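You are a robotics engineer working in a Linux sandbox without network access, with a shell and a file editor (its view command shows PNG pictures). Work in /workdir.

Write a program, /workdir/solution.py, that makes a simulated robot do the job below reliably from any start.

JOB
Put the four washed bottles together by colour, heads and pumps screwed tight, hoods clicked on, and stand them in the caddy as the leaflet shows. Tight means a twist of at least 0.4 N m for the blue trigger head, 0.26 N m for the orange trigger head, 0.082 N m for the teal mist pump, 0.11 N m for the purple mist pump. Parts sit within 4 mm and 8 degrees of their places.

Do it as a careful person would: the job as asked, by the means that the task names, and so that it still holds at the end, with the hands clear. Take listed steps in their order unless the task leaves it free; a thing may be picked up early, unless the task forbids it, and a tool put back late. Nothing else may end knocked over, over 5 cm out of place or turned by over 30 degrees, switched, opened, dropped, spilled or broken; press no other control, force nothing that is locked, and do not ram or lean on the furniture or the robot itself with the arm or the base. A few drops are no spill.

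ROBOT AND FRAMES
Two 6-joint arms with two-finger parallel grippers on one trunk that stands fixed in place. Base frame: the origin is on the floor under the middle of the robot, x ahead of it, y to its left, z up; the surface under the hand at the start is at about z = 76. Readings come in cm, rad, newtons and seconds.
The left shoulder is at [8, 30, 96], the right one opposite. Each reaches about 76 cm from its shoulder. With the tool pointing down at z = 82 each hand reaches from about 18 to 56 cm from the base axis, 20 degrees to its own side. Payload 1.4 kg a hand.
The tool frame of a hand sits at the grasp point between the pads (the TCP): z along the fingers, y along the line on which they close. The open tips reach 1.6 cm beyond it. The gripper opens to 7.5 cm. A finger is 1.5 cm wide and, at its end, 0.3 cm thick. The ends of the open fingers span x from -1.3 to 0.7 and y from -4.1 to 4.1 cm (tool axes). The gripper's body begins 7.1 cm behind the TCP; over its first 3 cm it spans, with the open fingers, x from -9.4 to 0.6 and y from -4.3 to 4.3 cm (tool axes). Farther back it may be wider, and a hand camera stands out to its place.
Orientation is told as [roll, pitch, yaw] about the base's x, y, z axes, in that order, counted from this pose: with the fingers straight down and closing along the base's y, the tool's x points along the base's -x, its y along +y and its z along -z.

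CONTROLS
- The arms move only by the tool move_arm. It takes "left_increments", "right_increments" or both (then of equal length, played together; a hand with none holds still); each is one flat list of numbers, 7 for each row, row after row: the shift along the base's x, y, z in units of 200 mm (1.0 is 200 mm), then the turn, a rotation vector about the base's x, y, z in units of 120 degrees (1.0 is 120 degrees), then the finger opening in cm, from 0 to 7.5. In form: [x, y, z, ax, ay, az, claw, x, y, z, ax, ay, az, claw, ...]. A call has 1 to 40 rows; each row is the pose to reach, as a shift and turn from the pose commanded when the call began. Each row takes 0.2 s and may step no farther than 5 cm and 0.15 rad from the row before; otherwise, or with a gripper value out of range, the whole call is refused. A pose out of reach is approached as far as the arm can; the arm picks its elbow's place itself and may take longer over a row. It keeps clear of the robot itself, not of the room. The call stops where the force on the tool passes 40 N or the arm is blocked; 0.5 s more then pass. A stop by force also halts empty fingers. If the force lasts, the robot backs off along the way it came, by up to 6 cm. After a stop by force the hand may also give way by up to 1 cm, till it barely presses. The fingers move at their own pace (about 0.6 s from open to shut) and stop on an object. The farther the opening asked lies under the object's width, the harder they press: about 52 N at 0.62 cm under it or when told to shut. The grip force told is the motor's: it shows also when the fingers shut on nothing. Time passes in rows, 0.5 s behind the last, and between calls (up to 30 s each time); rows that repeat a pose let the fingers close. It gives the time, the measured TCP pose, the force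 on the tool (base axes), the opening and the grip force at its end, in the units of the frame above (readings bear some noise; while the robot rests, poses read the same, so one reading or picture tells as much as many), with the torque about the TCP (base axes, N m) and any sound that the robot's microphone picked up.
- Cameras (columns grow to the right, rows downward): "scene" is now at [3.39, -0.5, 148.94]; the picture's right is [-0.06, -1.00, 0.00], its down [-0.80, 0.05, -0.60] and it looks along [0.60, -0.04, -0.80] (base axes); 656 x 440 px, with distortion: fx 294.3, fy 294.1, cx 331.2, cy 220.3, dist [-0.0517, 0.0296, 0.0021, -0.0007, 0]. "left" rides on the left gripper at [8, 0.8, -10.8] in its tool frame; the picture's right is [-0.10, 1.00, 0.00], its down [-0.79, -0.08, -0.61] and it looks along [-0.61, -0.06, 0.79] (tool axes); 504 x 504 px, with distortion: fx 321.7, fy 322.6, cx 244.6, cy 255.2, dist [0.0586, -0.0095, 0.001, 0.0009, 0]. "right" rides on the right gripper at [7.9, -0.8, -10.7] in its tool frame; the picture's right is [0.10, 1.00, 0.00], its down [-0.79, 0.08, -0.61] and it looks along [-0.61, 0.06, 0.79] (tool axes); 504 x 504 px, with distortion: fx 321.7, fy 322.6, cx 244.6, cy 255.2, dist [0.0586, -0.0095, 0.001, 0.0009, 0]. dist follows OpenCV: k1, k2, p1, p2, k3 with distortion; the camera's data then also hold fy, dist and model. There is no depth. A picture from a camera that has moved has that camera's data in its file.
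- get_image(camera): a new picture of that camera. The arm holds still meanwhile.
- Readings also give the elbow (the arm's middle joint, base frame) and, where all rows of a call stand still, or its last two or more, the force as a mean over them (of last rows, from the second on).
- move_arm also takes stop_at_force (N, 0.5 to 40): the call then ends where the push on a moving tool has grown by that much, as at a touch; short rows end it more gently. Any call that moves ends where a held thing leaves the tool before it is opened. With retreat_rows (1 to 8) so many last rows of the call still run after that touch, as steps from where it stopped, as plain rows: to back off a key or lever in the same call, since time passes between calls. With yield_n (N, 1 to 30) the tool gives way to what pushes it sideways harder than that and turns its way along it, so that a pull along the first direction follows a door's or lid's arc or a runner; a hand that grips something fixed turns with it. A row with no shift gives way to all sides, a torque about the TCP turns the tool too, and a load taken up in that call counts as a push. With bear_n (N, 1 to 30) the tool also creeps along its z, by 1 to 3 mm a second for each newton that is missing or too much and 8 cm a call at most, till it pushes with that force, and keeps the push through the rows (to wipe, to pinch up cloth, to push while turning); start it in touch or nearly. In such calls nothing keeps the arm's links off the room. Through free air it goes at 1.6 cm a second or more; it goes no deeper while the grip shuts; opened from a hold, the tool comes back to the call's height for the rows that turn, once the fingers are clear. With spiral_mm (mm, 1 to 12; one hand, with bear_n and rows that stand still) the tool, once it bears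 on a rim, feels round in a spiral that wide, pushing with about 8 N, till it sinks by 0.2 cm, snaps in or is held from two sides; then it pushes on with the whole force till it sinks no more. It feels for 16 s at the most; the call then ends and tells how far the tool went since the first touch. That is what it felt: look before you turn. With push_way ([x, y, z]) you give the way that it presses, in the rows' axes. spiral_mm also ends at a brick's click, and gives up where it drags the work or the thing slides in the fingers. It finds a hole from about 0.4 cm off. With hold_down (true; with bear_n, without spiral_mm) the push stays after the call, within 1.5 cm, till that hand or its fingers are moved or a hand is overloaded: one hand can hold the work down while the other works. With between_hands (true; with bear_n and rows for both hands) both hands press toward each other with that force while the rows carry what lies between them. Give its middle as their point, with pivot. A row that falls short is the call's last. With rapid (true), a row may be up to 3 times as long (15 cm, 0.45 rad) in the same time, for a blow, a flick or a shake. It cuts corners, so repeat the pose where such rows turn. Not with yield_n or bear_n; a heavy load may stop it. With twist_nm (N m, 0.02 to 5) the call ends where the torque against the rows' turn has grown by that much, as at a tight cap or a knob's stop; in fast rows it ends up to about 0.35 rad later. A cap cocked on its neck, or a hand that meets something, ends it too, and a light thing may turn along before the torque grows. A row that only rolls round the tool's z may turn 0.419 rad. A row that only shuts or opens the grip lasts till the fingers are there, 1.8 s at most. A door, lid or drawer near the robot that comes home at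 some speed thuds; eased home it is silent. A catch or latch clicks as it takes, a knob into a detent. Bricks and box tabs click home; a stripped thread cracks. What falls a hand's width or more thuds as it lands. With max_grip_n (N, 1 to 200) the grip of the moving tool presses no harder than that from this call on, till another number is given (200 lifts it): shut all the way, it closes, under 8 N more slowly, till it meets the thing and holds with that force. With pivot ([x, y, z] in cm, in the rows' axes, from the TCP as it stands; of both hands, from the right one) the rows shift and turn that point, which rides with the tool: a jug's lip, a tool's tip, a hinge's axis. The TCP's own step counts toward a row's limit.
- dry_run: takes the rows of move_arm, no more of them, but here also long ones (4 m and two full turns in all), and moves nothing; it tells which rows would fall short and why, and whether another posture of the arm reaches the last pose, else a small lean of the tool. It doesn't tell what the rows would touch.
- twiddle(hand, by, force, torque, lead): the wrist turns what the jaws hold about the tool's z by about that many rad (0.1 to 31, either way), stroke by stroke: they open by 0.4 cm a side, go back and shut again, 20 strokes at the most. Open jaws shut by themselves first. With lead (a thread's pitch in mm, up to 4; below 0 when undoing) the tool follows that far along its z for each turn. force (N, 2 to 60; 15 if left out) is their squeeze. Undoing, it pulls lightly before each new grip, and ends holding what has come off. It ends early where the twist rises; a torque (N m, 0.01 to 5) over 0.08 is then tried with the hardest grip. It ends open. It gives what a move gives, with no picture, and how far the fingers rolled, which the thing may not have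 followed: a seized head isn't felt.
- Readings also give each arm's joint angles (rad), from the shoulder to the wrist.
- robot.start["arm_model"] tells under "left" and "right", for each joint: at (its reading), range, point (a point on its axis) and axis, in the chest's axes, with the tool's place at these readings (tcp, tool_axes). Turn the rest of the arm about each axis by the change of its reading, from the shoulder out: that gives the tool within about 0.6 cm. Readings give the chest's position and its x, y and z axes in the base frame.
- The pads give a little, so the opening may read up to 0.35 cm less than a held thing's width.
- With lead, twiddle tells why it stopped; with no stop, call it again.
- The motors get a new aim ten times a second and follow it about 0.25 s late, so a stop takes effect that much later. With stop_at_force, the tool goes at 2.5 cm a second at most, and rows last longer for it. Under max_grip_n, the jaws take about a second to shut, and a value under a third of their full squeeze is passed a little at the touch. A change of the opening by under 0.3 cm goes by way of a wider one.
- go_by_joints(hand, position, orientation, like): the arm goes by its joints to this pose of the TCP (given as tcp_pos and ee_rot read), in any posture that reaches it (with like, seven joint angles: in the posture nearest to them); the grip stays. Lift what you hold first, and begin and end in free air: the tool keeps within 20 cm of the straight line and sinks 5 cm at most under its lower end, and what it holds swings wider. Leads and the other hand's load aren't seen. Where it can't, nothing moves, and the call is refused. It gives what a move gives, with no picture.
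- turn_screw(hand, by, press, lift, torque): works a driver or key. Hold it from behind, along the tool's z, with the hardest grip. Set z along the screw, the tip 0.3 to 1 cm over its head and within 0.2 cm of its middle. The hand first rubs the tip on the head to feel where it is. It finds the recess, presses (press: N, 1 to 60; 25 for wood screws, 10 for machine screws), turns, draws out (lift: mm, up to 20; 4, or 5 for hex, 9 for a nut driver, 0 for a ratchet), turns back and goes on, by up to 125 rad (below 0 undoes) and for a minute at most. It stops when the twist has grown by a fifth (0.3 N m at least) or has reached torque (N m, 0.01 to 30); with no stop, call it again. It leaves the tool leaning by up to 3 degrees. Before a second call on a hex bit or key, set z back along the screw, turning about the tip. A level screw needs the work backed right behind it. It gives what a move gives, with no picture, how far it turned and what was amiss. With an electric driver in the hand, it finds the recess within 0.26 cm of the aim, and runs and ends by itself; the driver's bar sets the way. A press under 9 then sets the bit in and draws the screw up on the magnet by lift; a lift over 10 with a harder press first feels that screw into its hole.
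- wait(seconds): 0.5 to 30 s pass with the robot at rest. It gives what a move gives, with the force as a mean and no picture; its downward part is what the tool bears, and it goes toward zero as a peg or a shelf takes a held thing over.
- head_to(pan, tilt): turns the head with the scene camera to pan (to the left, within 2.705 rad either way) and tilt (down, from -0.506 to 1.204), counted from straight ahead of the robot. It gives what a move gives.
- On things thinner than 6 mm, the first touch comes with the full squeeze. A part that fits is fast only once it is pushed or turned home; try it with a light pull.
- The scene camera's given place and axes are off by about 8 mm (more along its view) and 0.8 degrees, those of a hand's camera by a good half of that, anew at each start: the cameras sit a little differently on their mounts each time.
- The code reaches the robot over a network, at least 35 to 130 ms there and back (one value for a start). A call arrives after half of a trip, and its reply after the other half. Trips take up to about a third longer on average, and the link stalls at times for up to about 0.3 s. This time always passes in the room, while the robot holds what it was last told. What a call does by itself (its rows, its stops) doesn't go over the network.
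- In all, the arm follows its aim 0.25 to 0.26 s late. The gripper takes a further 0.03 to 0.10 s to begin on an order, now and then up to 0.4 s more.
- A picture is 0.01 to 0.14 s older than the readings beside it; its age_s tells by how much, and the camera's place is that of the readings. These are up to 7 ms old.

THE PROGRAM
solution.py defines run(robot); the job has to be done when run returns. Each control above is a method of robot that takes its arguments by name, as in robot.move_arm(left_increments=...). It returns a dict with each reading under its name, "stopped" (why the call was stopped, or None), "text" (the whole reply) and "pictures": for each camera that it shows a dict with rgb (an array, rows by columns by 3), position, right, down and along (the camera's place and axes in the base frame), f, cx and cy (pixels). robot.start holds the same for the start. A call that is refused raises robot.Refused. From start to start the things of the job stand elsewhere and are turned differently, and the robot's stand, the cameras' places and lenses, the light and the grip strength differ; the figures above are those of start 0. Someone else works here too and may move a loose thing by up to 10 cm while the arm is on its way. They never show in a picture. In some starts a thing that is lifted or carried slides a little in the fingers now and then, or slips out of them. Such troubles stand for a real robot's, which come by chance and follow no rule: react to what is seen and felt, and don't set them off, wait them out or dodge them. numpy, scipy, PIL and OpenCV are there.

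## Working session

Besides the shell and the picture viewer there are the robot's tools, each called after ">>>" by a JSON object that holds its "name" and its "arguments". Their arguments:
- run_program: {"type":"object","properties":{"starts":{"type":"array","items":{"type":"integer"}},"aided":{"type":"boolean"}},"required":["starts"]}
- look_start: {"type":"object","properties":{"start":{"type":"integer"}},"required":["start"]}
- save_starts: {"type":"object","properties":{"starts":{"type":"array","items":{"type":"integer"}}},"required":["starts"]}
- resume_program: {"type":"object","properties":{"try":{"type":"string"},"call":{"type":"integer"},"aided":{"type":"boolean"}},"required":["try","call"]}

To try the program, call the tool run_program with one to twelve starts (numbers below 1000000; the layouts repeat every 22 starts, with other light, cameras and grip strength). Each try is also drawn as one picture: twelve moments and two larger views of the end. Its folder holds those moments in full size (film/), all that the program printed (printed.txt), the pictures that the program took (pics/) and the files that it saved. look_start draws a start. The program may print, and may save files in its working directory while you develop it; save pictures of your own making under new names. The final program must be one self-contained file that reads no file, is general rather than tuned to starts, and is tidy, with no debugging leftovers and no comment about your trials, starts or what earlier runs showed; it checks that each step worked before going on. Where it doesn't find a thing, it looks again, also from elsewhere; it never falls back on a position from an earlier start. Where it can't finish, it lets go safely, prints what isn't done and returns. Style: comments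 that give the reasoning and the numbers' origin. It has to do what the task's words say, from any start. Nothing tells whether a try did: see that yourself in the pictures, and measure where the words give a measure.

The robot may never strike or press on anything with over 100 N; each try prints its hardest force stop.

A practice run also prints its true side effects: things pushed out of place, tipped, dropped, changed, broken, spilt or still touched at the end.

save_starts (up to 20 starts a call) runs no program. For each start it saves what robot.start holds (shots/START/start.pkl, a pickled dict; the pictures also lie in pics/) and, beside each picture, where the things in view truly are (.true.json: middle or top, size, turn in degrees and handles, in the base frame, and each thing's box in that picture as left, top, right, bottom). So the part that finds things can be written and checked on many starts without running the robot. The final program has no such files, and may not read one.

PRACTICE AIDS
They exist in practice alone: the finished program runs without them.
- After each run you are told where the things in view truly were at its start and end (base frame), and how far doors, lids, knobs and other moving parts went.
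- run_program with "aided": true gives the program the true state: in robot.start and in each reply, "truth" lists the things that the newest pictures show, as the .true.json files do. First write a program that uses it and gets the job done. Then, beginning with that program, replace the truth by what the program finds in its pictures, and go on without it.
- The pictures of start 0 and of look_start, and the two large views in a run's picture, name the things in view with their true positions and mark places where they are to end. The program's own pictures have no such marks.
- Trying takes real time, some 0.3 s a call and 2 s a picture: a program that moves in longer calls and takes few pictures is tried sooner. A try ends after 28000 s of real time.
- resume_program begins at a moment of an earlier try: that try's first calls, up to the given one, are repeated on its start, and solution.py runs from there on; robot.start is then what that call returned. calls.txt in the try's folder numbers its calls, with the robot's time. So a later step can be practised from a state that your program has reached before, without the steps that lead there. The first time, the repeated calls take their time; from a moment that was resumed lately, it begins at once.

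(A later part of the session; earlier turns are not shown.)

```bash
cd /workdir; cat src/g_plan.py
```

```text
# ---------------------------------------------------------------------------------------------
# Room for an arm, and ways through it
# ---------------------------------------------------------------------------------------------

@lru_cache(None)
def probes(hand):
    """Points over a hand, the way each moves as the fingers open, and the margin each keeps.
    They lie closest at the fingertips; the margin grows with their spacing."""
    groups = [(PALM.skin(1.5), 0), (CAMERA_BODY[hand].skin(1.2), 0)]
    for side, shape in FINGERS.items():
        groups += [(solid.skin(spacing), side) for solid, spacing in zip(shape.solids, (0.4, 0.8, 1.2))]
    points = np.vstack([p for p, _ in groups])
    sides = np.concatenate([np.full(len(p), side) for p, side in groups])
    return points, np.outer(sides, [0, 0.5, 0]), np.clip(-0.07 * (points[:, 2] + 1), 0, 0.7)


def hand_points(hand, T, opening):
    points, slide, margin = probes(hand)
    return carry(T, points + np.multiply.outer(opening, slide)), margin


def gaps(points, obstacles, reach, floor=True):
    flat = points.reshape(-1, 3)
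    found = np.minimum(flat[:, 2] - ground(flat, 0.2), reach) if floor else np.full(len(flat), reach)
    low, high = flat.min(0) - reach, flat.max(0) + reach
    for shape, T in obstacles:
        corners = carry(T, shape.corners)
        if (corners.max(0) > low).all() and (corners.min(0) < high).all():
            found = np.minimum(found, shape.gap(T, flat, reach))
    return found.reshape(points.shape[:-1])


def clearance(arm, q, opening, obstacles, load=None):
    """The least distance, up to 2 cm, of the arm from obstacles and bench in each of the postures q.
    load is a held shape with its pose in the tool frame."""
    joints, T = arm.body(q)
    points, margin = hand_points(arm.hand, T, opening)
    least = np.minimum((gaps(points, obstacles, 2.7) - margin).min(-1), off_trunk(arm, q, opening))
    # Balls stand for the wrist, the motor beside it and the forearm.
    wrist, bend, elbow = joints[:, 3], joints[:, 2], joints[:, 1]
    balls = [wrist + k * arm.motor_way(joints) for k in (0, 4, 6.5)] + [(wrist + bend) / 2 + 4 * arm.motor_way(joints)]
    balls += [bend + k * (elbow - bend) for k in (0, 0.2, 0.4, 0.6)]
    least = np.minimum(least, gaps(np.stack(balls, 1), obstacles, 6.3).min(-1) - 4.3)
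    if load:
        least = np.minimum(least, gaps(carry(T @ load[1], load[0].skin(0.7)), obstacles, 2).min(-1))
    return np.minimum(least, 2)


def extremes(T, opening):
    """The outermost corners of fingers and camera: enough for quick tests of many tool poses."""
    corners = np.array([[-0.6, 0.2, 1.4], [0.7, 0.2, 1.4], [-9.5, 2.4, -6], [0.8, 2.4, -6]])
    corners = corners + np.multiply.outer(opening, [[0, 0.5, 0]])
    camera = [[x, y, z] for x, z in ((10.1, -11.2), (8.7, -9.3), (7.9, -12.9)) for y in (-2, 2)]
    camera = np.broadcast_to(camera, corners.shape[:-2] + (6, 3))
    return carry(T, np.concatenate([corners, corners * [1, -1, 1], camera], -2))


def above_bench(T, opening):
    points = extremes(T, opening)
    return (points[..., 2] - ground(points)).min(-1)


def off_trunk(arm, q, opening):
    """The robot keeps off itself by its own readings, so this test does without the calibration."""
    return gaps(extremes(forward(arm.hand, q), opening), [(TRUNK, HOME)], 2, False).min(-1)


def densely(waypoints):
    """A path through postures in steps of about a centimetre at the hand."""
    return np.vstack([np.linspace(a, b, int(norm((b - a) * [45, 45, 35, 25, 18, 10])) + 2)
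                      for a, b in zip(waypoints, waypoints[1:])])


def find_path(arm, start, goal, opening, obstacles, load=None):
    """A clear way between two postures: straight if it can be, else lifted by as little as will
    do, else by way of a random posture. Near its ends it may be as tight as they are."""
    def clear(waypoints):
        path = densely(waypoints)
        count = np.arange(len(path))
        need = np.minimum(1.2, np.minimum(ends[0] + 0.08 * count, ends[1] + 0.08 * count[::-1]) - 0.15)
        for part in (count[3::6], count):
            if len(part) and (clearance(arm, path[part], opening, obstacles, load) < need[part]).any():
                return None
        return path

    def raised(q, height):
        for back in np.linspace(0, 1, 6):  # the higher it goes, the less far the arm reaches
            T = arm.tool(q)
            inward = unit((arm.body(q)[0][0] - T[:3, 3]) * [1, 1, 0])
            lifted = arm.posture(shifted(T, height * (UP + back * inward)))
            if leeway(lifted) > 0.05:
                return lifted
        return q + [0, -0.02 * height, 0, 0, 0, 0]

    def choices():
        yield [start, goal]
        for height in (3, 6, 10, 15):
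            first, last, middle = (raised(q, height) for q in (start, goal, (start + goal) / 2))
            yield from ([start, middle, goal], [start, first, goal], [start, last, goal],
                        [start, first, last, goal], [start, first, raised((first + last) / 2, 5), last, goal])
        for k in range(150):
            first, last = raised(start, RNG.uniform(0, 14)), raised(goal, RNG.uniform(0, 14))
            middle = first + RNG.uniform(0.2, 0.8) * (last - first) + RNG.normal(0, 0.15 + k / 400, 6)
            if leeway(middle) > 0.05:
                yield [start, first, middle, last, goal] if k % 3 else [start, middle, goal]

    ends = clearance(arm, np.array([start, goal]), opening, obstacles, load)
    return next((path for path in map(clear, choices()) if path is not None), None)


# As high as a finished bottle or a head in the rack stands.
UNKNOWN = Shape([Solid(box(BENCH_X, BENCH_Y, (BENCH_TOP, 92.5)))])


def surroundings(cell, arm, *without):
    return FIXTURES + cell.loose(arm.held, *without) + cell.other(arm).shapes() + [(UNKNOWN, HOME)] * cell.wary


def travel(cell, arm, goal, speed=1.0):
    load = (arm.held.shape, arm.grip) if arm.held else None
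    path = find_path(arm, arm.q, goal, arm.opening, surroundings(cell, arm), load)
    if path is None:
        raise Failed(f'no clear way for the {arm.hand} arm')
    stopped = cell.follow(arm, path, speed * (0.7 if load else 1))
    if stopped:
        raise Failed(f'the {arm.hand} arm stopped on its way: {stopped}')


def park(cell, *arms):
    for arm in arms:
        if abs(arm.q - PARKED).max() > 0.1:
            travel(cell, arm, PARKED)


# ---------------------------------------------------------------------------------------------
# Choosing a grasp that works both where a thing is and where it is to go
# ---------------------------------------------------------------------------------------------

BACK = 4.5  # the straight part of an approach or retreat
HANDLE_COST = {'neck': 1.0, 'tube': 2.0}


class Grasps:
    """Random grasps round a shape's axis: tool (the tool's pose in the shape's frame), the width
    between the pads, the opening to come in with, and a merit. lean is the range of the angle
    between the fingers and the way down the axis."""

    def __init__(self, shape, count, handles=None, lean=(-np.pi, np.pi)):
        usable = [h for h in shape.handles if handles is None or h[0] in handles]
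        chosen = RNG.integers(len(usable), size=count)
        what, low, high, self.width = (np.array(column)[chosen] for column in zip(*usable))
        turn = np.where(what == 'shroud', np.pi * RNG.integers(2, size=count), RNG.uniform(0, 2 * np.pi, count))
        z, lean = RNG.uniform(low, high), RNG.uniform(*lean, count)
        contact = np.c_[RNG.uniform(-0.7, 0.1, count) * abs(np.sin(lean)), np.zeros(count), RNG.uniform(-1.2, 0.9, count)]
        self.tool = pose(np.outer(z, UP)) @ spin(2, turn) @ spin(1, lean) @ TOOL_DOWN @ pose(-contact)
        self.opening = np.minimum(self.width + RNG.choice([0.6, 0.9, 1.4, 2.2], count), FULL_OPEN)
        # A round handle touches a pad along a line. The longer that is, the less the thing can
        # swivel; the deeper inside the pad, the less a small error matters.
        line = z[:, None] + np.linspace(-2, 2, 21)
        x, _, ahead = np.moveaxis(carry(inv(self.tool), line[..., None] * UP), -1, 0)
        depth = np.min([1.4 - ahead, 0.7 - x, 0.77 * (x + 0.6) + 0.64 * (1.4 - ahead), x + 1.9, ahead + 2.6], 0)
        depth[(line < low[:, None]) | (line > high[:, None])] = 0
        length, depth = 0.2 * (depth > 0.1).sum(1), depth.max(1)
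        self.merit = (0.6 * np.minimum(length, 2.2) + 2.5 * np.minimum(depth, 0.7)
                      - np.array([HANDLE_COST.get(w, 0) for w in what]))
        self.what = what
        self.keep((length > 0.7) & (depth > 0.35))

    def keep(self, which):
        for name, column in vars(self).items():
            setattr(self, name, column[which])

    def fits(self, hand, shape, i):
        """How far the open fingers stay from the rest of the thing on their way in; below zero
        if they would hit it, or shut on anything but the handle."""
        def least(T, opening):
            points, margin = hand_points(hand, T, opening)
            return (gaps(points, [(shape, HOME)], 1.5, False) - margin / 2).min(-1)
        found = np.min([least(backed(self.tool[i], back), self.opening[i]) for back in (0, 1.2, 2.8)], 0)
        return np.where(least(self.tool[i], self.width[i] + 0.2) < -0.03, -1, found)


def backed(T, by):
    return T @ pose([0, 0, -by])


def ways_out(cell, thing):
    """Lists of shifts that take a thing from where it rests into the open, the simplest first."""
    if thing.kinds[0] in TUBE and thing.pose[2, 2] > 0.98 and thing.pose[2, 3] > 83:
        return [[(TUBE[thing.kinds[0]] + 0.9) * UP]]  # it hangs by its tube in a rack or a neck
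    if thing.kinds[0] == 'body' and CADDY.gap(HOME, thing.pose[None, :3, 3] + UP)[0] < 0:
        return [[5 * UP]]
    obstacles = FIXTURES + cell.loose(thing)
    skin = carry(thing.pose, thing.shape.skin(0.4))
    allowed = np.minimum(gaps(skin, obstacles, 1) - 0.08, 0.2)

    def free(shifts):
        corners = [np.zeros(3)] + shifts + [shifts[-1] + 10 * UP]
        steps = np.vstack([np.linspace(a, b, int(norm(b - a) / 0.5) + 2)[1:] for a, b in zip(corners, corners[1:])])
        return all((gaps(skin + part[:, None], obstacles, 1) >= allowed).all() for part in (steps[::5], steps))
    found = [[3 * UP]] if free([3 * UP]) else []
    for distance in (1.5, 3, 5, 8, 11) if not found else ():
        for a in np.arange(16) * np.pi / 8:
            aside = distance * np.array([np.cos(a), np.sin(a), 0])
            for rise in (0.3, 1.2):
                shifts = [rise * UP, aside + rise * UP, aside + 3 * UP]
                if free(shifts):
                    found.append(shifts)
                    break
        if len(found) > 3:
            break
    return found[:8]


def reachable(arm, T, opening, shifts):
    """Leeway of the arm at tool poses T, backed off from them and at each shift; -1 if too low."""
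    found = np.where(above_bench(T, opening) > 0.2, leeway(arm.posture(T)), -1)
    for other in [lambda A: backed(A, BACK)] + [lambda A, by=by: shifted(A, by) for by in shifts]:
        i = np.flatnonzero(found > 0.06)
        found[i] = np.minimum(found[i], leeway(arm.posture(other(T[i]))))
    return found


def room(arm, T, opening, width, shifts, obstacles):
    """Clearance of the open hand coming in to T, and of the shut one along the shifts."""
    found = np.full(len(T), 2.0)
    corners = [np.zeros(3)] + shifts
    stages = [(backed(T, back), opening) for back in (0, 1.5, 3, BACK)]
    stages += [(shifted(T, by), width) for a, b in zip(corners, corners[1:])
               for by in np.linspace(a, b, int(norm(b - a) / 1.6) + 2)[1:]]
    for poses, jaws in stages:
        i = np.flatnonzero(found > 0.1)
        if len(i):
            found[i] = np.minimum(found[i], clearance(arm, arm.posture(poses[i]), jaws[i], obstacles))
    return found


def comfort(leeways, gap):
    return 5 * np.minimum(leeways, 0.3) + 4 * np.minimum(gap, 0.4) + 0.7 * np.minimum(gap, 1)


class Pick:
    """One way to take a thing, and perhaps to put it somewhere."""

    def __init__(self, arm, grasps, i, shifts, merit):
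        self.arm, self.shifts, self.merit, self.goal = arm, shifts, merit, None
        self.tool, self.width, self.opening, self.what = grasps.tool[i], grasps.width[i], grasps.opening[i], grasps.what[i]


def find_picks(arm, shape, T, ways, obstacles, grasps, wanted=60, extra=None):
    """The best grasps that can take a shape from pose T. extra is a merit for each grasp."""
    tools, picks = T @ grasps.tool, []
    merits = grasps.merit + (0 if extra is None else extra(tools))
    for shifts in ways:
        leeways = np.full(len(tools), -1.0)
        leeways[merits > -9] = reachable(arm, tools[merits > -9], grasps.opening[merits > -9], shifts)
        order = np.argsort(-(merits + comfort(leeways, above_bench(tools, grasps.opening)) + RNG.uniform(0, 1, len(tools))))
        order, before = order[leeways[order] > 0.06][:2400], len(picks)
        for i in np.array_split(order, len(order) // 120 + 1) if len(order) else ():
            gap = clearance(arm, arm.posture(tools[i]), grasps.opening[i], obstacles)
            i = i[gap > 0.1]
            if len(i):
                gap = grasps.fits(arm.hand, shape, i)
                i, gap = i[gap > 0.15], gap[gap > 0.15]
            if len(i):
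                gap = np.minimum(gap, room(arm, tools[i], grasps.opening[i], grasps.width[i], shifts, obstacles))
                picks += [Pick(arm, grasps, k, shifts, merits[k] + comfort(leeways[k], g)) for k, g in zip(i, gap) if g > 0.12]
            if len(picks) - before >= wanted:
                break
        if len(picks) >= wanted:
            break
    return sorted(picks, key=lambda p: -p.merit)


class Goal:
    """Poses at any of which a thing may be set down from drop cm above, and a merit for each."""

    def __init__(self, poses, drop, merits=0.0):
        self.poses, self.drop = poses.reshape(-1, 4, 4), drop
        self.merits = np.zeros(len(self.poses)) + merits


def turned(T, count=24):
    """The poses T, each turned about its own z in even steps."""
    return (T.reshape(-1, 1, 4, 4) @ spin(2, np.arange(count) * 2 * np.pi / count)).reshape(-1, 4, 4)


def find_places(arm, tools, openings, widths, goal, obstacles, budget=600):
    """For each grasp, the best pose of the goal that it can set the thing at, and that one's merit."""
    T = (goal.poses[None] @ tools[:, None]).reshape(-1, 4, 4)
    grasp, place = np.divmod(np.arange(len(T)), len(goal.poses))
    shifts = [goal.drop * UP]
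    leeways = reachable(arm, T, openings[grasp], shifts)
    order = np.argsort(-(comfort(leeways, 0) + goal.merits[place] + RNG.uniform(0, 1, len(T))))
    order = order[leeways[order] > 0.06][:4 * budget]
    best, merits = np.zeros(len(tools), int), np.full(len(tools), -np.inf)
    for k, i in enumerate(np.array_split(order, len(order) // 120 + 1) if len(order) else ()):
        if k * 120 > budget and merits.max() > -np.inf:
            break
        gap = room(arm, T[i], openings[grasp[i]], widths[grasp[i]], shifts, obstacles)
        for j, g in zip(i, gap):
            merit = comfort(leeways[j], g) + goal.merits[place[j]]
            if g > 0.15 and merit > merits[grasp[j]]:
                best[grasp[j]], merits[grasp[j]] = place[j], merit
    return best, merits


def find_transfer(cell, thing, goal, start=None, obstacles=None, **kind):
    """The best Pick, with its goal pose, that takes a thing to the goal in one grasp, or None."""
    ways = ways_out(cell, thing) if start is None else [[3 * UP]]
    start = thing.pose if start is None else start
    obstacles = FIXTURES + cell.loose(thing) if obstacles is None else obstacles
    found = []
    for arm in cell.arms.values():
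        grasps = Grasps(thing.shape, 40000, **kind)
        grasps.keep(reachable(arm, start @ grasps.tool, grasps.opening, []) > 0.06)
        # Grasps that reach none of a sample of the goal's poses are not worth a closer look.
        some = goal.poses[RNG.permutation(len(goal.poses))[:24]]
        grasps.keep(np.arange(min(len(grasps.tool), 90000 // len(some))))
        if not len(grasps.tool):
            continue
        there = reachable(arm, (some[:, None] @ grasps.tool).reshape(-1, 4, 4), np.tile(grasps.opening, len(some)),
                          [goal.drop * UP]).reshape(len(some), -1).max(0)
        grasps.merit += 3 * np.minimum(there, 0.3)
        grasps.keep(there > 0.06)
        if len(goal.poses) == 1 and len(grasps.tool):
            grasps.keep(clearance(arm, arm.posture(some[0] @ grasps.tool), grasps.opening, obstacles) > 0.15)
        picks = find_picks(arm, thing.shape, start, ways, obstacles, grasps) if len(grasps.tool) else []
        if picks:
            places, merits = find_places(arm, *(np.array([getattr(p, name) for p in picks])
                                                for name in ('tool', 'opening', 'width')), goal, obstacles)
            for pick, place, merit in zip(picks, places, merits):
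                pick.goal, pick.merit = goal.poses[place], pick.merit + merit
            found += [p for p in picks if p.merit > -np.inf]
    return max(found, key=lambda p: p.merit, default=None)
```

```bash
cd /workdir; cat src/g_sight.py src/h_hands.py src/i_screw.py
```

```text
# ---------------------------------------------------------------------------------------------
# Looking for things
# ---------------------------------------------------------------------------------------------

def look_at(cell, arms, points, distance, earlier=(), without=()):
    """A picture of points from about that distance, by whichever of arms shows most of them from
    a side that the earlier views have not. None if no hand can get there."""
    target, count, found = points.mean(0), 8000, []
    blockers = FURNITURE + cell.loose(*without)
    for arm in arms:
        ways = at(spin(2, RNG.uniform(-np.pi, np.pi, count)) @ spin(1, RNG.uniform(0.2, 1.25, count)), UP)
        far = distance * RNG.uniform(0.85, 1.4, count)
        # The camera aims below the target, which so stays above the fingers in the picture.
        cameras = (pose(target + far[:, None] * ways, swing(UP, -ways))
                   @ spin(2, RNG.uniform(-np.pi, np.pi, count)) @ spin(0, RNG.uniform(-0.45, -0.1, count)))
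        postures = arm.posture(cameras @ inv(arm.mount))
        novelty = np.min([angle(ways, v.pose[:3, 3] - target) for v in earlier] + [np.ones(count)], 0)
        merits = novelty - far / distance - 0.1 * norm(postures - arm.q, axis=1) + np.minimum(leeway(postures), 0.3)
        usable = (leeway(postures) > 0.12) & (above_bench(cameras @ inv(arm.mount), arm.opening) > (18 if cell.wary else 3))
        chosen = np.flatnonzero(usable)
        chosen = chosen[np.argsort(-merits[chosen] - RNG.uniform(0, 0.5, len(chosen)))[:80]]
        for i in chosen[clearance(arm, postures[chosen], arm.opening, surroundings(cell, arm)) > 1.5] if len(chosen) else ():
            eye, local = cameras[i, :3, 3], carry(inv(cameras[i]), points)
            slope = local[:, :2] / local[:, 2:]
            seen = (abs(slope) < 0.7).all(1) & (slope[:, 1] < 0.35)
            for shape, T in blockers + fingers(cameras[i] @ inv(arm.mount), arm.opening):
                seen &= shape.entry(T, eye, points - eye) > 1
            found.append((merits[i] + 3 * seen.mean(), arm, postures[i]))
    for _, arm, posture in sorted(found, key=lambda f: -f[0])[:3]:
        try:
            park(cell, cell.other(arm))
            travel(cell, arm, posture)
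            return cell.hand_view(arm)
        except Failed:
            continue


def area(xs, ys):
    return box(np.linspace(*xs, 7), np.linspace(*ys, 7), [MAT_TOP + 1.5])


# Directions spread evenly over the sphere, along a spiral that advances by the golden angle.
SIDES = at(spin(2, 2.39996 * np.arange(160)) @ spin(1, np.arccos(np.linspace(-0.994, 0.994, 160))), UP)


@lru_cache(None)
def looks(shape):
    """How a shape looks from each of SIDES: 56 points spread over what shows, whether each is
    white rather than coloured, and the area shown in cm2. A bottle's label counts as white."""
    middle, size = (shape.low + shape.high) / 2, norm(shape.high - shape.low) / 2
    grid, found = box(*[np.linspace(-size, size, 60)] * 2, [-300]), []
    for side in SIDES:
        eye, rays = middle + 300 * side, grid @ swing(UP, side).T
        entries = np.array([solid.entry(eye, rays, -0.04) for solid in shape.solids])
        hits = np.flatnonzero(entries.min(0) < np.inf)
        i = hits[np.linspace(0, len(hits) - 1, 56).astype(int)]
        points, solids = eye + entries[:, i].min(0)[:, None] * rays[i], entries[:, i].argmin(0)
        white = np.array([solid.paint not in HUES for solid in shape.solids])[solids]
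        if shape.handles[0][0] == 'body':
            white |= abs(points[:, 2] / shape.solids[1].high[2] - 0.37) < 0.25
        found.append((points, white, len(hits) * (2 * size / 59) ** 2))
    return [np.array(column) for column in zip(*found)]


class Evidence:
    """What each pixel of a view says for (up to 1) or against (down to -1) a part being there."""

    CELL = 3  # what lies behind a pixel is worked out for every third one

    def __init__(self, view, known):
        self.view, self.eye, self.maps = view, view.pose[:3, 3], {}
        v, u = np.mgrid[1:view.size[1]:self.CELL, 1:view.size[0]:self.CELL]
        self.rays, self.grid = view.rays(np.c_[u.ravel(), v.ravel()]), u.shape
        floor = (MAT_TOP - self.eye[2]) / np.minimum(self.rays[:, 2], -1e-3)
        points = self.eye + floor[:, None] * self.rays
        on_bench = within(points, (BENCH_X[0], BENCH_Y[0], 0), (BENCH_X[1], BENCH_Y[1], 99))
        plain = self.entry([(PUMP_RACK, HOME, 0.1), (HEAD_RACK, HOME, 0.1), (TRAY, TRAY_POSE, 0.1)])
        # Caddy, leaflet and clutter bear the job's colours too, and so may what lies beyond the bench.
        busy = self.entry([(s, T, 0.3) for s, T in [(CADDY, HOME), (LEAFLET, HOME)] + CLUTTER])
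        self.trust = self.full(np.where((busy > plain) | (busy > floor) & on_bench, 1, 0.4))
        self.depth = np.minimum(plain, busy + 0.5)
        self.leave_out([(s, view.pose @ T, grow + 0.1) for s, T, grow in view.robot] + [(s, T, 0.25) for s, T in known])
        # White shows where it is unlike the mat or the bench behind it.
        self.white = np.zeros_like(self.trust)
        for level in (MAT_TOP, BENCH_TOP):
            behind = self.full(on_bench & (ground(points) == level) & (self.depth == np.inf)) > 0
            if behind.sum() > 500:
                tints = view.tints[behind]
                nearer = norm(tints[:, :2] - np.median(tints[::7, :2], 0), axis=1) - norm(tints[:, :2], axis=1)
                self.white[behind] = np.minimum(np.maximum(nearer / 0.15, -0.8), 0.8 * ramp(tints[:, 2], -0.3, 0.1))

    def entry(self, shapes):
        return np.min([s.entry(T, self.eye, self.rays, grow) for s, T, grow in shapes], 0)

    def leave_out(self, shapes):
        self.depth[self.entry(shapes) < np.inf] = 0
        self.maps = {}

    def full(self, coarse):
        return cv2.resize(np.float32(coarse.reshape(self.grid)), tuple(self.view.size), interpolation=cv2.INTER_NEAREST)

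    def map(self, colour):
        """For each pixel: the evidence for that colour, that for white, and how far one sees there."""
        if colour not in self.maps:
            own, coloured = self.view.paint(colour), np.max([self.view.paint(c) for c in HUES], 0)
            # Another paint may be another thing in front, or a gleam, so it speaks less against this one.
            against = (1 - own) * (1 - 0.7 * np.maximum(coloured, self.white))
            values = np.dstack([own * self.trust - 0.7 * against, 0.5 * self.white * (1 - coloured) - 0.3 * own])
            self.maps[colour] = np.dstack([cv2.GaussianBlur(values, (0, 0), 1), np.where(self.view.lit, self.full(self.depth), 0)])
        return self.maps[colour]

    def rays_through(self, colour, count):
        """Rows of the eye and a ray through a random pixel of that colour."""
        value, _, front = np.moveaxis(self.map(colour), -1, 0)
        pixels = np.argwhere((value > 0.5) & (front > 0))[:, ::-1]
        pixels = pixels[RNG.integers(len(pixels), size=count)] if len(pixels) > 3 else pixels[:0]
        return np.c_[np.tile(self.eye, (len(pixels), 1)), self.view.rays(pixels)]

    def at(self, points, colour, white=False):
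        """The evidence at points, and whether each is in sight."""
        uv, depth = self.view.project(points)
        values = lookup(self.map(colour), uv)
        seen = (depth < values[..., 2]) & (depth > 2) & (uv > 0).all(-1) & (uv < self.view.size).all(-1)
        return np.where(white, values[..., 1], values[..., 0]) * seen, seen

    def of(self, thing, T):
        """For a thing at poses T: the evidence summed over its picture, that at its coloured points
        alone, and the number of these that are in sight."""
        towards = at(inv(T), self.eye) - thing.shape.centre
        points, white, size = (table[np.argmax(towards @ SIDES.T, -1)] for table in looks(thing.shape))
        values, seen = self.at(carry(T, points), thing.colour, white)
        return np.array([values.sum(-1) * size / np.maximum(norm(towards, axis=-1), 12),
                         (values * ~white).sum(-1), (seen & ~white).sum(-1)])


def weigh(evidences, thing, T):
    return sum(e.of(thing, T) for e in evidences)


def laid(shape, guesses):
    """Poses from rows of x, y, yaw, tilt, roll and a height, or 0 for lying on mat or bench."""
    x, y, yaw, tilt, roll, height = guesses.T
    T = pose(np.c_[x, y, 0 * x]) @ spin(2, yaw) @ spin(1, tilt) @ spin(2, roll)
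    corners = carry(T, shape.corners[::3])
    T[:, 2, 3] = np.where(height > 0, height, (ground(corners) - corners[..., 2]).max(1))
    return T


def ways_to_rest(thing):
    """Each as the mean and spread of the tilt in degrees, the height (see laid; None for any), how
    many poses of that kind are tried on the edges, and a handicap for the rarer kinds."""
    leaning = (90, 50, None, 6, 0.04)
    return {'body': [(0, 0, 0, 2, 0), (0, 0, CADDY_FLOOR, 1, 0.03), (95, 7, 0, 4, 0), leaning],
            'hood': [(0, 0, 0, 2, 0), (90, 0, 0, 3, 0.02), leaning],
            'pump': [(0, 0, PUMP_RACK.high[2], 1, 0), (100, 8, 0, 4, 0), leaning],
            'head': [(0, 0, HEAD_RACK.high[2], 2, 0), (98, 9, 0, 8, 0), (180, 0, 0, 2, 0.03), leaning]}[thing.kinds[0]]


def first_guesses(thing, evidences, way):
    """Random poses of one kind, each covering a pixel of the thing's colour."""
    tilt, loose, height, wanted, _ = way
    count = 60000 if height is None else 700 * wanted + 500
    eyes, rays = np.hsplit(np.vstack([e.rays_through(thing.colour, count // len(evidences)) for e in evidences]), 2)
    if height is None and len(rays):
        # With the height unknown, only spots count that have the colour in the other views too.
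        spots = eyes + rays * (RNG.uniform(BENCH_TOP, 92, (len(rays), 1)) - eyes[:, 2:]) / rays[:, 2:]
        agreed = sum(e.at(spots, thing.colour)[0] for e in evidences) + RNG.uniform(0, 1.5, len(spots))
        spots = np.tile(spots[np.argsort(-agreed)[:1500]], (6, 1))
    points, white, _ = looks(thing.shape)
    n, own = len(spots if height is None and len(rays) else rays), points[~white]
    roll = RNG.choice([-90, 90], n) + RNG.normal(0, loose, n)  # a head lies on its side
    guesses = np.c_[np.zeros((n, 2)), RNG.uniform(-np.pi, np.pi, n), RNG.normal(tilt, loose, n) * DEG, roll * DEG,
                    np.full(n, 1 if height is None else height)]
    if n:
        T = laid(thing.shape, guesses)
        points = (T[:, :3, :3] @ own[RNG.integers(len(own), size=n), :, None])[..., 0] + T[:, :3, 3]
        if height is None:
            guesses[:, [0, 1, 5]] += spots - points
        else:
            guesses[:, :2] = (eyes + rays * (points - eyes)[:, 2:] / rays[:, 2:] - points)[:, :2]
    return guesses


def candidates(thing, evidences, way, obstacles):
    """The likeliest poses of one kind by colour: the best first guesses, bettered by random steps."""
    shape, (tilt, loose, height, wanted, _) = thing.shape, way
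    marks = np.array([[0, 0, 0], [3 * (not thing.round), 0, shape.high[2]]])

    def distinct(guesses, scores, count):
        best = np.argsort(-scores)[:1500]
        chosen, guesses, scores, places = [], guesses[best], scores[best], carry(laid(shape, guesses[best]), marks)
        while len(chosen) < count and scores.max() > 0:
            chosen.append(scores.argmax())
            scores[norm(places - places[chosen[-1]], axis=2).max(1) < 0.15 * shape.high[2] + 0.6] = 0
        return guesses[chosen]

    guesses = first_guesses(thing, evidences, way)
    if not len(guesses):
        return []
    scores = weigh(evidences, thing, laid(shape, guesses))[0]
    for size, kept in ((1.2, 40), (1, 24), (0.8, 14), (0.6, 8), (0.5, 6), (0.4, 4), (0.3, 4), (0.2, 4)):
        guesses = distinct(guesses, scores, kept * wanted)
        if not len(guesses):
            return []
        steps = RNG.normal(size=(8 + 160 // kept, len(guesses), 6)) * size * [0.5, 0.5, 0.3, 0.2, 0.25, 0.6 * (height is None)]
        steps[0] = 0
        trials = guesses + steps
        trials[..., 3] = np.clip(trials[..., 3], (tilt - 2 * loose) * DEG, (tilt + 2 * loose) * DEG)
        scores = weigh(evidences, thing, laid(shape, trials.reshape(-1, 6)))[0].reshape(len(steps), -1)
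        guesses, scores = trials[scores.argmax(0), np.arange(len(guesses))], scores.max(0)
    # What is raised or leans needs something to rest on, and nothing reaches deep into something else.
    points = carry(laid(shape, guesses), shape.skin(1.0))
    if height != 0:
        scores[gaps(points, obstacles, 2, False).min(1) > 1.2] = 0
    if not height:
        scores[gaps(points, FURNITURE, 2).min(1) < -1] = 0
    return laid(shape, distinct(guesses, scores, wanted))


def search(cell, thing, evidences):
    """Colours propose poses, and edges choose among them. Leaves the thing at the best pose and
    returns True if that is convincing, else at the most colourful one, or at None."""
    views, found = [e.view for e in evidences], []
    blockers = [(s, T, 0.03) for s, T in FURNITURE + cell.loose(thing)]
    for way in ways_to_rest(thing):
        for guess in candidates(thing, evidences, way, FIXTURES + cell.loose(thing)):
            thing.pose = guess
            for shift, turn in ((0.4, 9), (0.3, 6), (0.2, 3)):
                cover = spread(shift, turn) if way[1] else resting(thing, shift, turn)
                sight = unit(thing.middle - views[-1].pose[:3, 3])  # along it, one view tells least
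                cover[:3, :3] += np.outer(sight, sight) * (3 * shift) ** 2 * (way[2] is None)
                fit = Fit(views, [(thing.shape, thing.pose)], thing.middle, without_spin(thing, cover), blockers, 3)
                thing.pose = fit.move @ thing.pose
                if fit.support < 0.7 - 0.03 * turn:
                    break
            score, agreed, seen = weigh(evidences, thing, thing.pose)
            enough = fit.count > 40 and seen > 12 and agreed > 0.2 * seen
            # A wrong pose matches one view more easily than several.
            single = sum(trace.share for trace in fit.traces) < 1
            found.append((fit.support * enough - way[4] - 0.06 * single, score, thing.pose))
        if found and max(f[0] for f in found) > 0.88:
            break
    # A right pose finds edges under 85 to 100 % of its outline, a wrong one under 75 % at most.
    sure = [f for f in found if f[0] > 0.78]
    cell.note('text', thing, 'search', len(views), np.sort([f[0] for f in found])[::-1][:3])
    thing.pose = (max(sure, key=lambda f: f[0]) if sure else max(found, key=lambda f: f[1], default=[None] * 3))[2]
    return bool(sure)


# The left and right half of the work. Then, for when nothing hints at a thing: the racks, behind
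# the caddy, the tray, and the bench's far left, its two ends and its front edge.
AREAS = [area(*spans) for spans in (((-19, 22), (-8, 48)), ((-19, 14), (-46, -8)), ((0, 14), (-38, -14)), ((4, 15), (-16, 16)),
                                    ((8, 34), (-70, -38)), ((12, 36), (6, 46)), ((-19, 10), (-72, -40)),
                                    ((-19, 14), (38, 60)), ((-19, -4), (-20, 20)))]


def overview(cell):
    """Views of everything, from above whatever may stand on the bench."""
    views, cell.wary = [cell.scene_view()], True
    for hand, points, distance in [('left', AREAS[0], 36)] * 2 + [('right', AREAS[1], 30)] * 2:
        views += filter(None, [look_at(cell, [cell.arms[hand]], points, distance, views)])
    cell.wary = False
    return views


def survey(cell, lost, views):
    """Finds the things in lost, first in the views given, then from as many further places as it
    takes. Those that stay unseen are left without a pose."""
    for thing in lost:
        thing.pose, thing.inspected = None, False
    lost, areas = sorted(lost, key=lambda t: -t.shape.high[2]), itertools.cycle(AREAS[2:])
    for count in range(16):
        # A thing may still be rolling or toppling, so a fresh view is not tied to old ones.
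        evidences = [Evidence(view, cell.loose(*lost)) for view in views[-3 if count else 0:]]
        for recent in [evidences, evidences[-2:], evidences[-1:]][:min(count, 2) + 1]:
            # What is found is left out of the evidence, which may clear the way for another part of its colour.
            colours = set(CLOSURE)
            while colours:
                tried, colours = [t for t in lost if t.colour in colours], set()
                for thing in tried:
                    hint = thing.pose if recent is not evidences else None
                    if search(cell, thing, recent):
                        lost.remove(thing)
                        colours.add(thing.colour)
                        for evidence in evidences:
                            evidence.leave_out([(thing.shape, thing.pose, 0.25)])
                    elif hint is not None:
                        thing.pose = hint
        if not lost:
            return
        thing = lost[count // 3 % len(lost)]
        if thing.pose is not None and count % 4 < 3:
            points, distance = carry(thing.pose, thing.shape.skin(1.5)), 21
        else:
            points, distance = next(areas), 26
        views = views + list(filter(None, [look_at(cell, cell.arms.values(), points, distance, views[-3:], lost)]))
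    for thing in lost:
        thing.pose = None


# ---------------------------------------------------------------------------------------------
# Taking a thing and setting it down. A picture before each touch and after each grasp puts the
# thing's pose right as that hand sees it, so that what is left of the arm's error cancels.
# ---------------------------------------------------------------------------------------------

def without_spin(thing, cover):
    """A round thing's turn about its own axis does not show, so a fit shall leave it alone."""
    keep = np.eye(6)
    if thing.round:
        keep[3:, 3:] -= 0.99 * np.outer(thing.pose[:3, 2], thing.pose[:3, 2])
    return keep @ cover @ keep.T


def resting(thing, shift, turn):
    """Covariance for a thing that may have moved along its support, but hardly off it."""
    if abs(thing.pose[2, 2]) > 0.995:
        return spread([shift, shift, 0.06], [0.7, 0.7, turn])
    return spread([shift, shift, 0.15], [turn / 2, turn / 2, turn])


def refit(cell, thing, views, cover, tries=2):
    """Moves a thing's noted pose to where the views show it. False if they do not show it there."""
    blockers = [(s, T, 0.03) for s, T in FURNITURE + cell.loose(thing)]
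    cover = without_spin(thing, cover)
    fit = max((Fit(views, [(thing.shape, thing.pose)], thing.middle, cover, blockers, 3) for _ in range(tries)),
              key=lambda f: f.support)
    cell.note('fit', thing, views, fit)
    if fit.count < 20 or fit.support < 0.6:
        return False
    thing.pose = fit.move @ thing.pose
    thing.cover = np.linalg.inv(np.linalg.inv(cover) + fit.weight / 2)
    return True


def see_resting(cell, arm, thing, view):
    return refit(cell, thing, [view], resting(thing, 0.4, 5) + arm.doubt(arm.q, thing.middle))


def see_held(cell, arm, view):
    """Flat pads fix a thing sideways, but it can slide along them and swivel between them."""
    thing = arm.held
    axes = np.kron(np.eye(2), arm.pose[:3, :3])
    axes[:3, 3:] = np.cross(arm.pose[:3, :3].T, thing.middle - arm.pose[:3, 3]).T
    cover = axes @ spread([0.25, 0.05, 0.25], [1, 5, 1]) @ axes.T
    cover[3:, 3:] += np.outer(thing.pose[:3, 2], thing.pose[:3, 2]) * (3 * DEG) ** 2
    seen = refit(cell, thing, [view], cover, 3)
    arm.grip = inv(arm.pose) @ thing.pose
    return seen


def creep(cell, arm, T, force=20, speed=0.35):
    """A straight move among things. Joint friction alone reads as up to 15 N."""
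    stopped = cell.line(arm, T, speed, stop_at_force=force)
    if stopped:
        raise Failed(f'the {arm.hand} hand met something: {stopped}')


def reach_for(cell, thing, pick):
    """Brings the open fingers round a thing."""
    arm = pick.arm
    cell.jaws(arm, pick.opening)
    travel(cell, arm, arm.posture(backed(thing.pose @ pick.tool, BACK)))
    if not see_resting(cell, arm, thing, cell.hand_view(arm)):
        raise Failed(f'the {thing} is not where it was')
    T = thing.pose @ pick.tool
    cell.line(arm, backed(T, BACK - 1))
    cell.line(arm, backed(T, 2.4))
    cell.settle(arm, backed(T, 2.4))
    creep(cell, arm, T)
    cell.settle(arm, T, 0.12)


def grasp(cell, thing, pick, force=200):
    arm = pick.arm
    cell.jaws(arm, 0, force)
    if not -0.45 < arm.opening - pick.width < 0.25:
        raise Failed(f'the fingers missed the {thing}')
    arm.held, arm.grip, arm.width = thing, inv(pick.tool), pick.width
    arm.locate()


def take(cell, thing, pick):
    arm = pick.arm
    reach_for(cell, thing, pick)
    grasp(cell, thing, pick)
    start = arm.pose
    for shift in pick.shifts:
        creep(cell, arm, shifted(start, shift), 25)
    see_held(cell, arm, cell.hand_view(arm))


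def touch_down(cell, arm, force, rows=3, **options):
    """Sinks till the hand presses down with that force."""
    cell.read(cell.robot.move_arm(**{f'{arm.hand}_increments': ([0] * 6 + [arm.claw]) * rows},
                                  bear_n=force, push_way=[0, 0, -1], **options))


def let_go(cell, arm, opening):
    arm.held = None
    cell.jaws(arm, opening)
    cell.line(arm, backed(arm.pose, BACK))


def bring(cell, arm, goal, drop, base=None):
    """Takes what is held to just over the goal, a pose on base or in the kit frame. Returns the
    tool's pose for the goal itself."""
    def tool():
        return (base.pose if base else HOME) @ goal @ inv(arm.grip)
    travel(cell, arm, arm.posture(shifted(tool(), drop * UP)))
    view = cell.hand_view(arm)
    see_held(cell, arm, view)
    if base and not see_resting(cell, arm, base, view):
        raise Failed(f'the {base} is not where it was')
    cell.settle(arm, shifted(tool(), drop * UP))
    return tool()


# ---------------------------------------------------------------------------------------------
# Screwing. A bottle on the mat just spins along, and beside the upper hand there is no room for
# a second one down there. So one stroke on the mat starts the thread, and the rest is done in
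# the air, with the other hand round the bottle.
# ---------------------------------------------------------------------------------------------

def turn(cell, arm, by, speed=1.0, **options):
    """Turns what is held clockwise about its own axis."""
    angles = np.linspace(0, by, int(abs(by) / 0.05) + 2)[1:]
    return cell.follow(arm, arm.posture(arm.held.pose @ spin(2, -angles) @ inv(arm.grip)), speed, **options)


def unrolled(arm, T):
    """Poses of what is held, turned about its axis till the wrist's roll is in mid-range."""
    for _ in range(2):
        T = T @ spin(2, -SIDE[arm.hand] * arm.posture(T @ inv(arm.grip))[..., 5])
    return T


STROKE = 2.4


def find_meeting(cell, arm):
    """A pose in the air for the held bottle, at the start of a stroke, and a grasp for the other
    hand, such that both hands have room all through the stroke."""
    other, shape, count = cell.other(arm), arm.held.shape, 20000
    places = RNG.uniform([26, -20, 81], [46, 20, 94], (count, 3))
    T = unrolled(arm, arm.base @ pose(places, rot(RNG.normal(0, 0.25, (count, 3)) * [1, 1, 0])))
    sweep = spin(2, np.linspace(STROKE, -STROKE, 7) / 2) @ inv(arm.grip)
    ease = leeway(arm.posture(T[:, None] @ sweep[::2])).min(1)
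    T, ease = T[ease > 0.2], ease[ease > 0.2]
    grasps = Grasps(shape, 4000, ['body'], (80 * DEG, 115 * DEG))
    grasps.keep((grasps.tool[:, 2, 3] > 2) & (grasps.tool[:, 2, 3] < 4.5) & (grasps.merit > grasps.merit.max() - 0.2))
    i, k = RNG.integers(len(T), size=60000), RNG.integers(len(grasps.tool), size=60000)
    tools = T[i] @ grasps.tool[k]
    ease = np.minimum(ease[i], np.minimum(*(leeway(other.posture(backed(tools, back))) for back in (0, 7))))
    obstacles, best = FIXTURES + cell.loose(arm.held), None
    for j in np.argsort(-np.minimum(ease, 0.4) - T[i, 2, 2])[:60]:
        holding = other.posture(np.array([backed(tools[j], back) for back in (0, 3.5, 7)]))
        turning = arm.posture(T[i[j]] @ sweep)
        gap = min(clearance(other, holding, FULL_OPEN, obstacles + arm.shapes(turning[0])).min(),
                  clearance(arm, turning, arm.opening, obstacles + other.shapes(holding[0], FULL_OPEN)).min(),
                  gaps(carry(T[i[j]], shape.skin(0.7)), obstacles, 2).min())
        if ease[j] > 0.1 and (best is None or gap > best[0] + 0.2):
            best = gap, T[i[j]] @ spin(2, STROKE / 2), spin(2, -STROKE / 2) @ grasps.tool[k[j]], grasps.width[k[j]]
    if best is None or best[0] < 0.8:
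        raise Failed('no room for both hands at the bottle')
    cell.note('text', best[0], best[1][:3, 2:].T)
    return best[1:]
```

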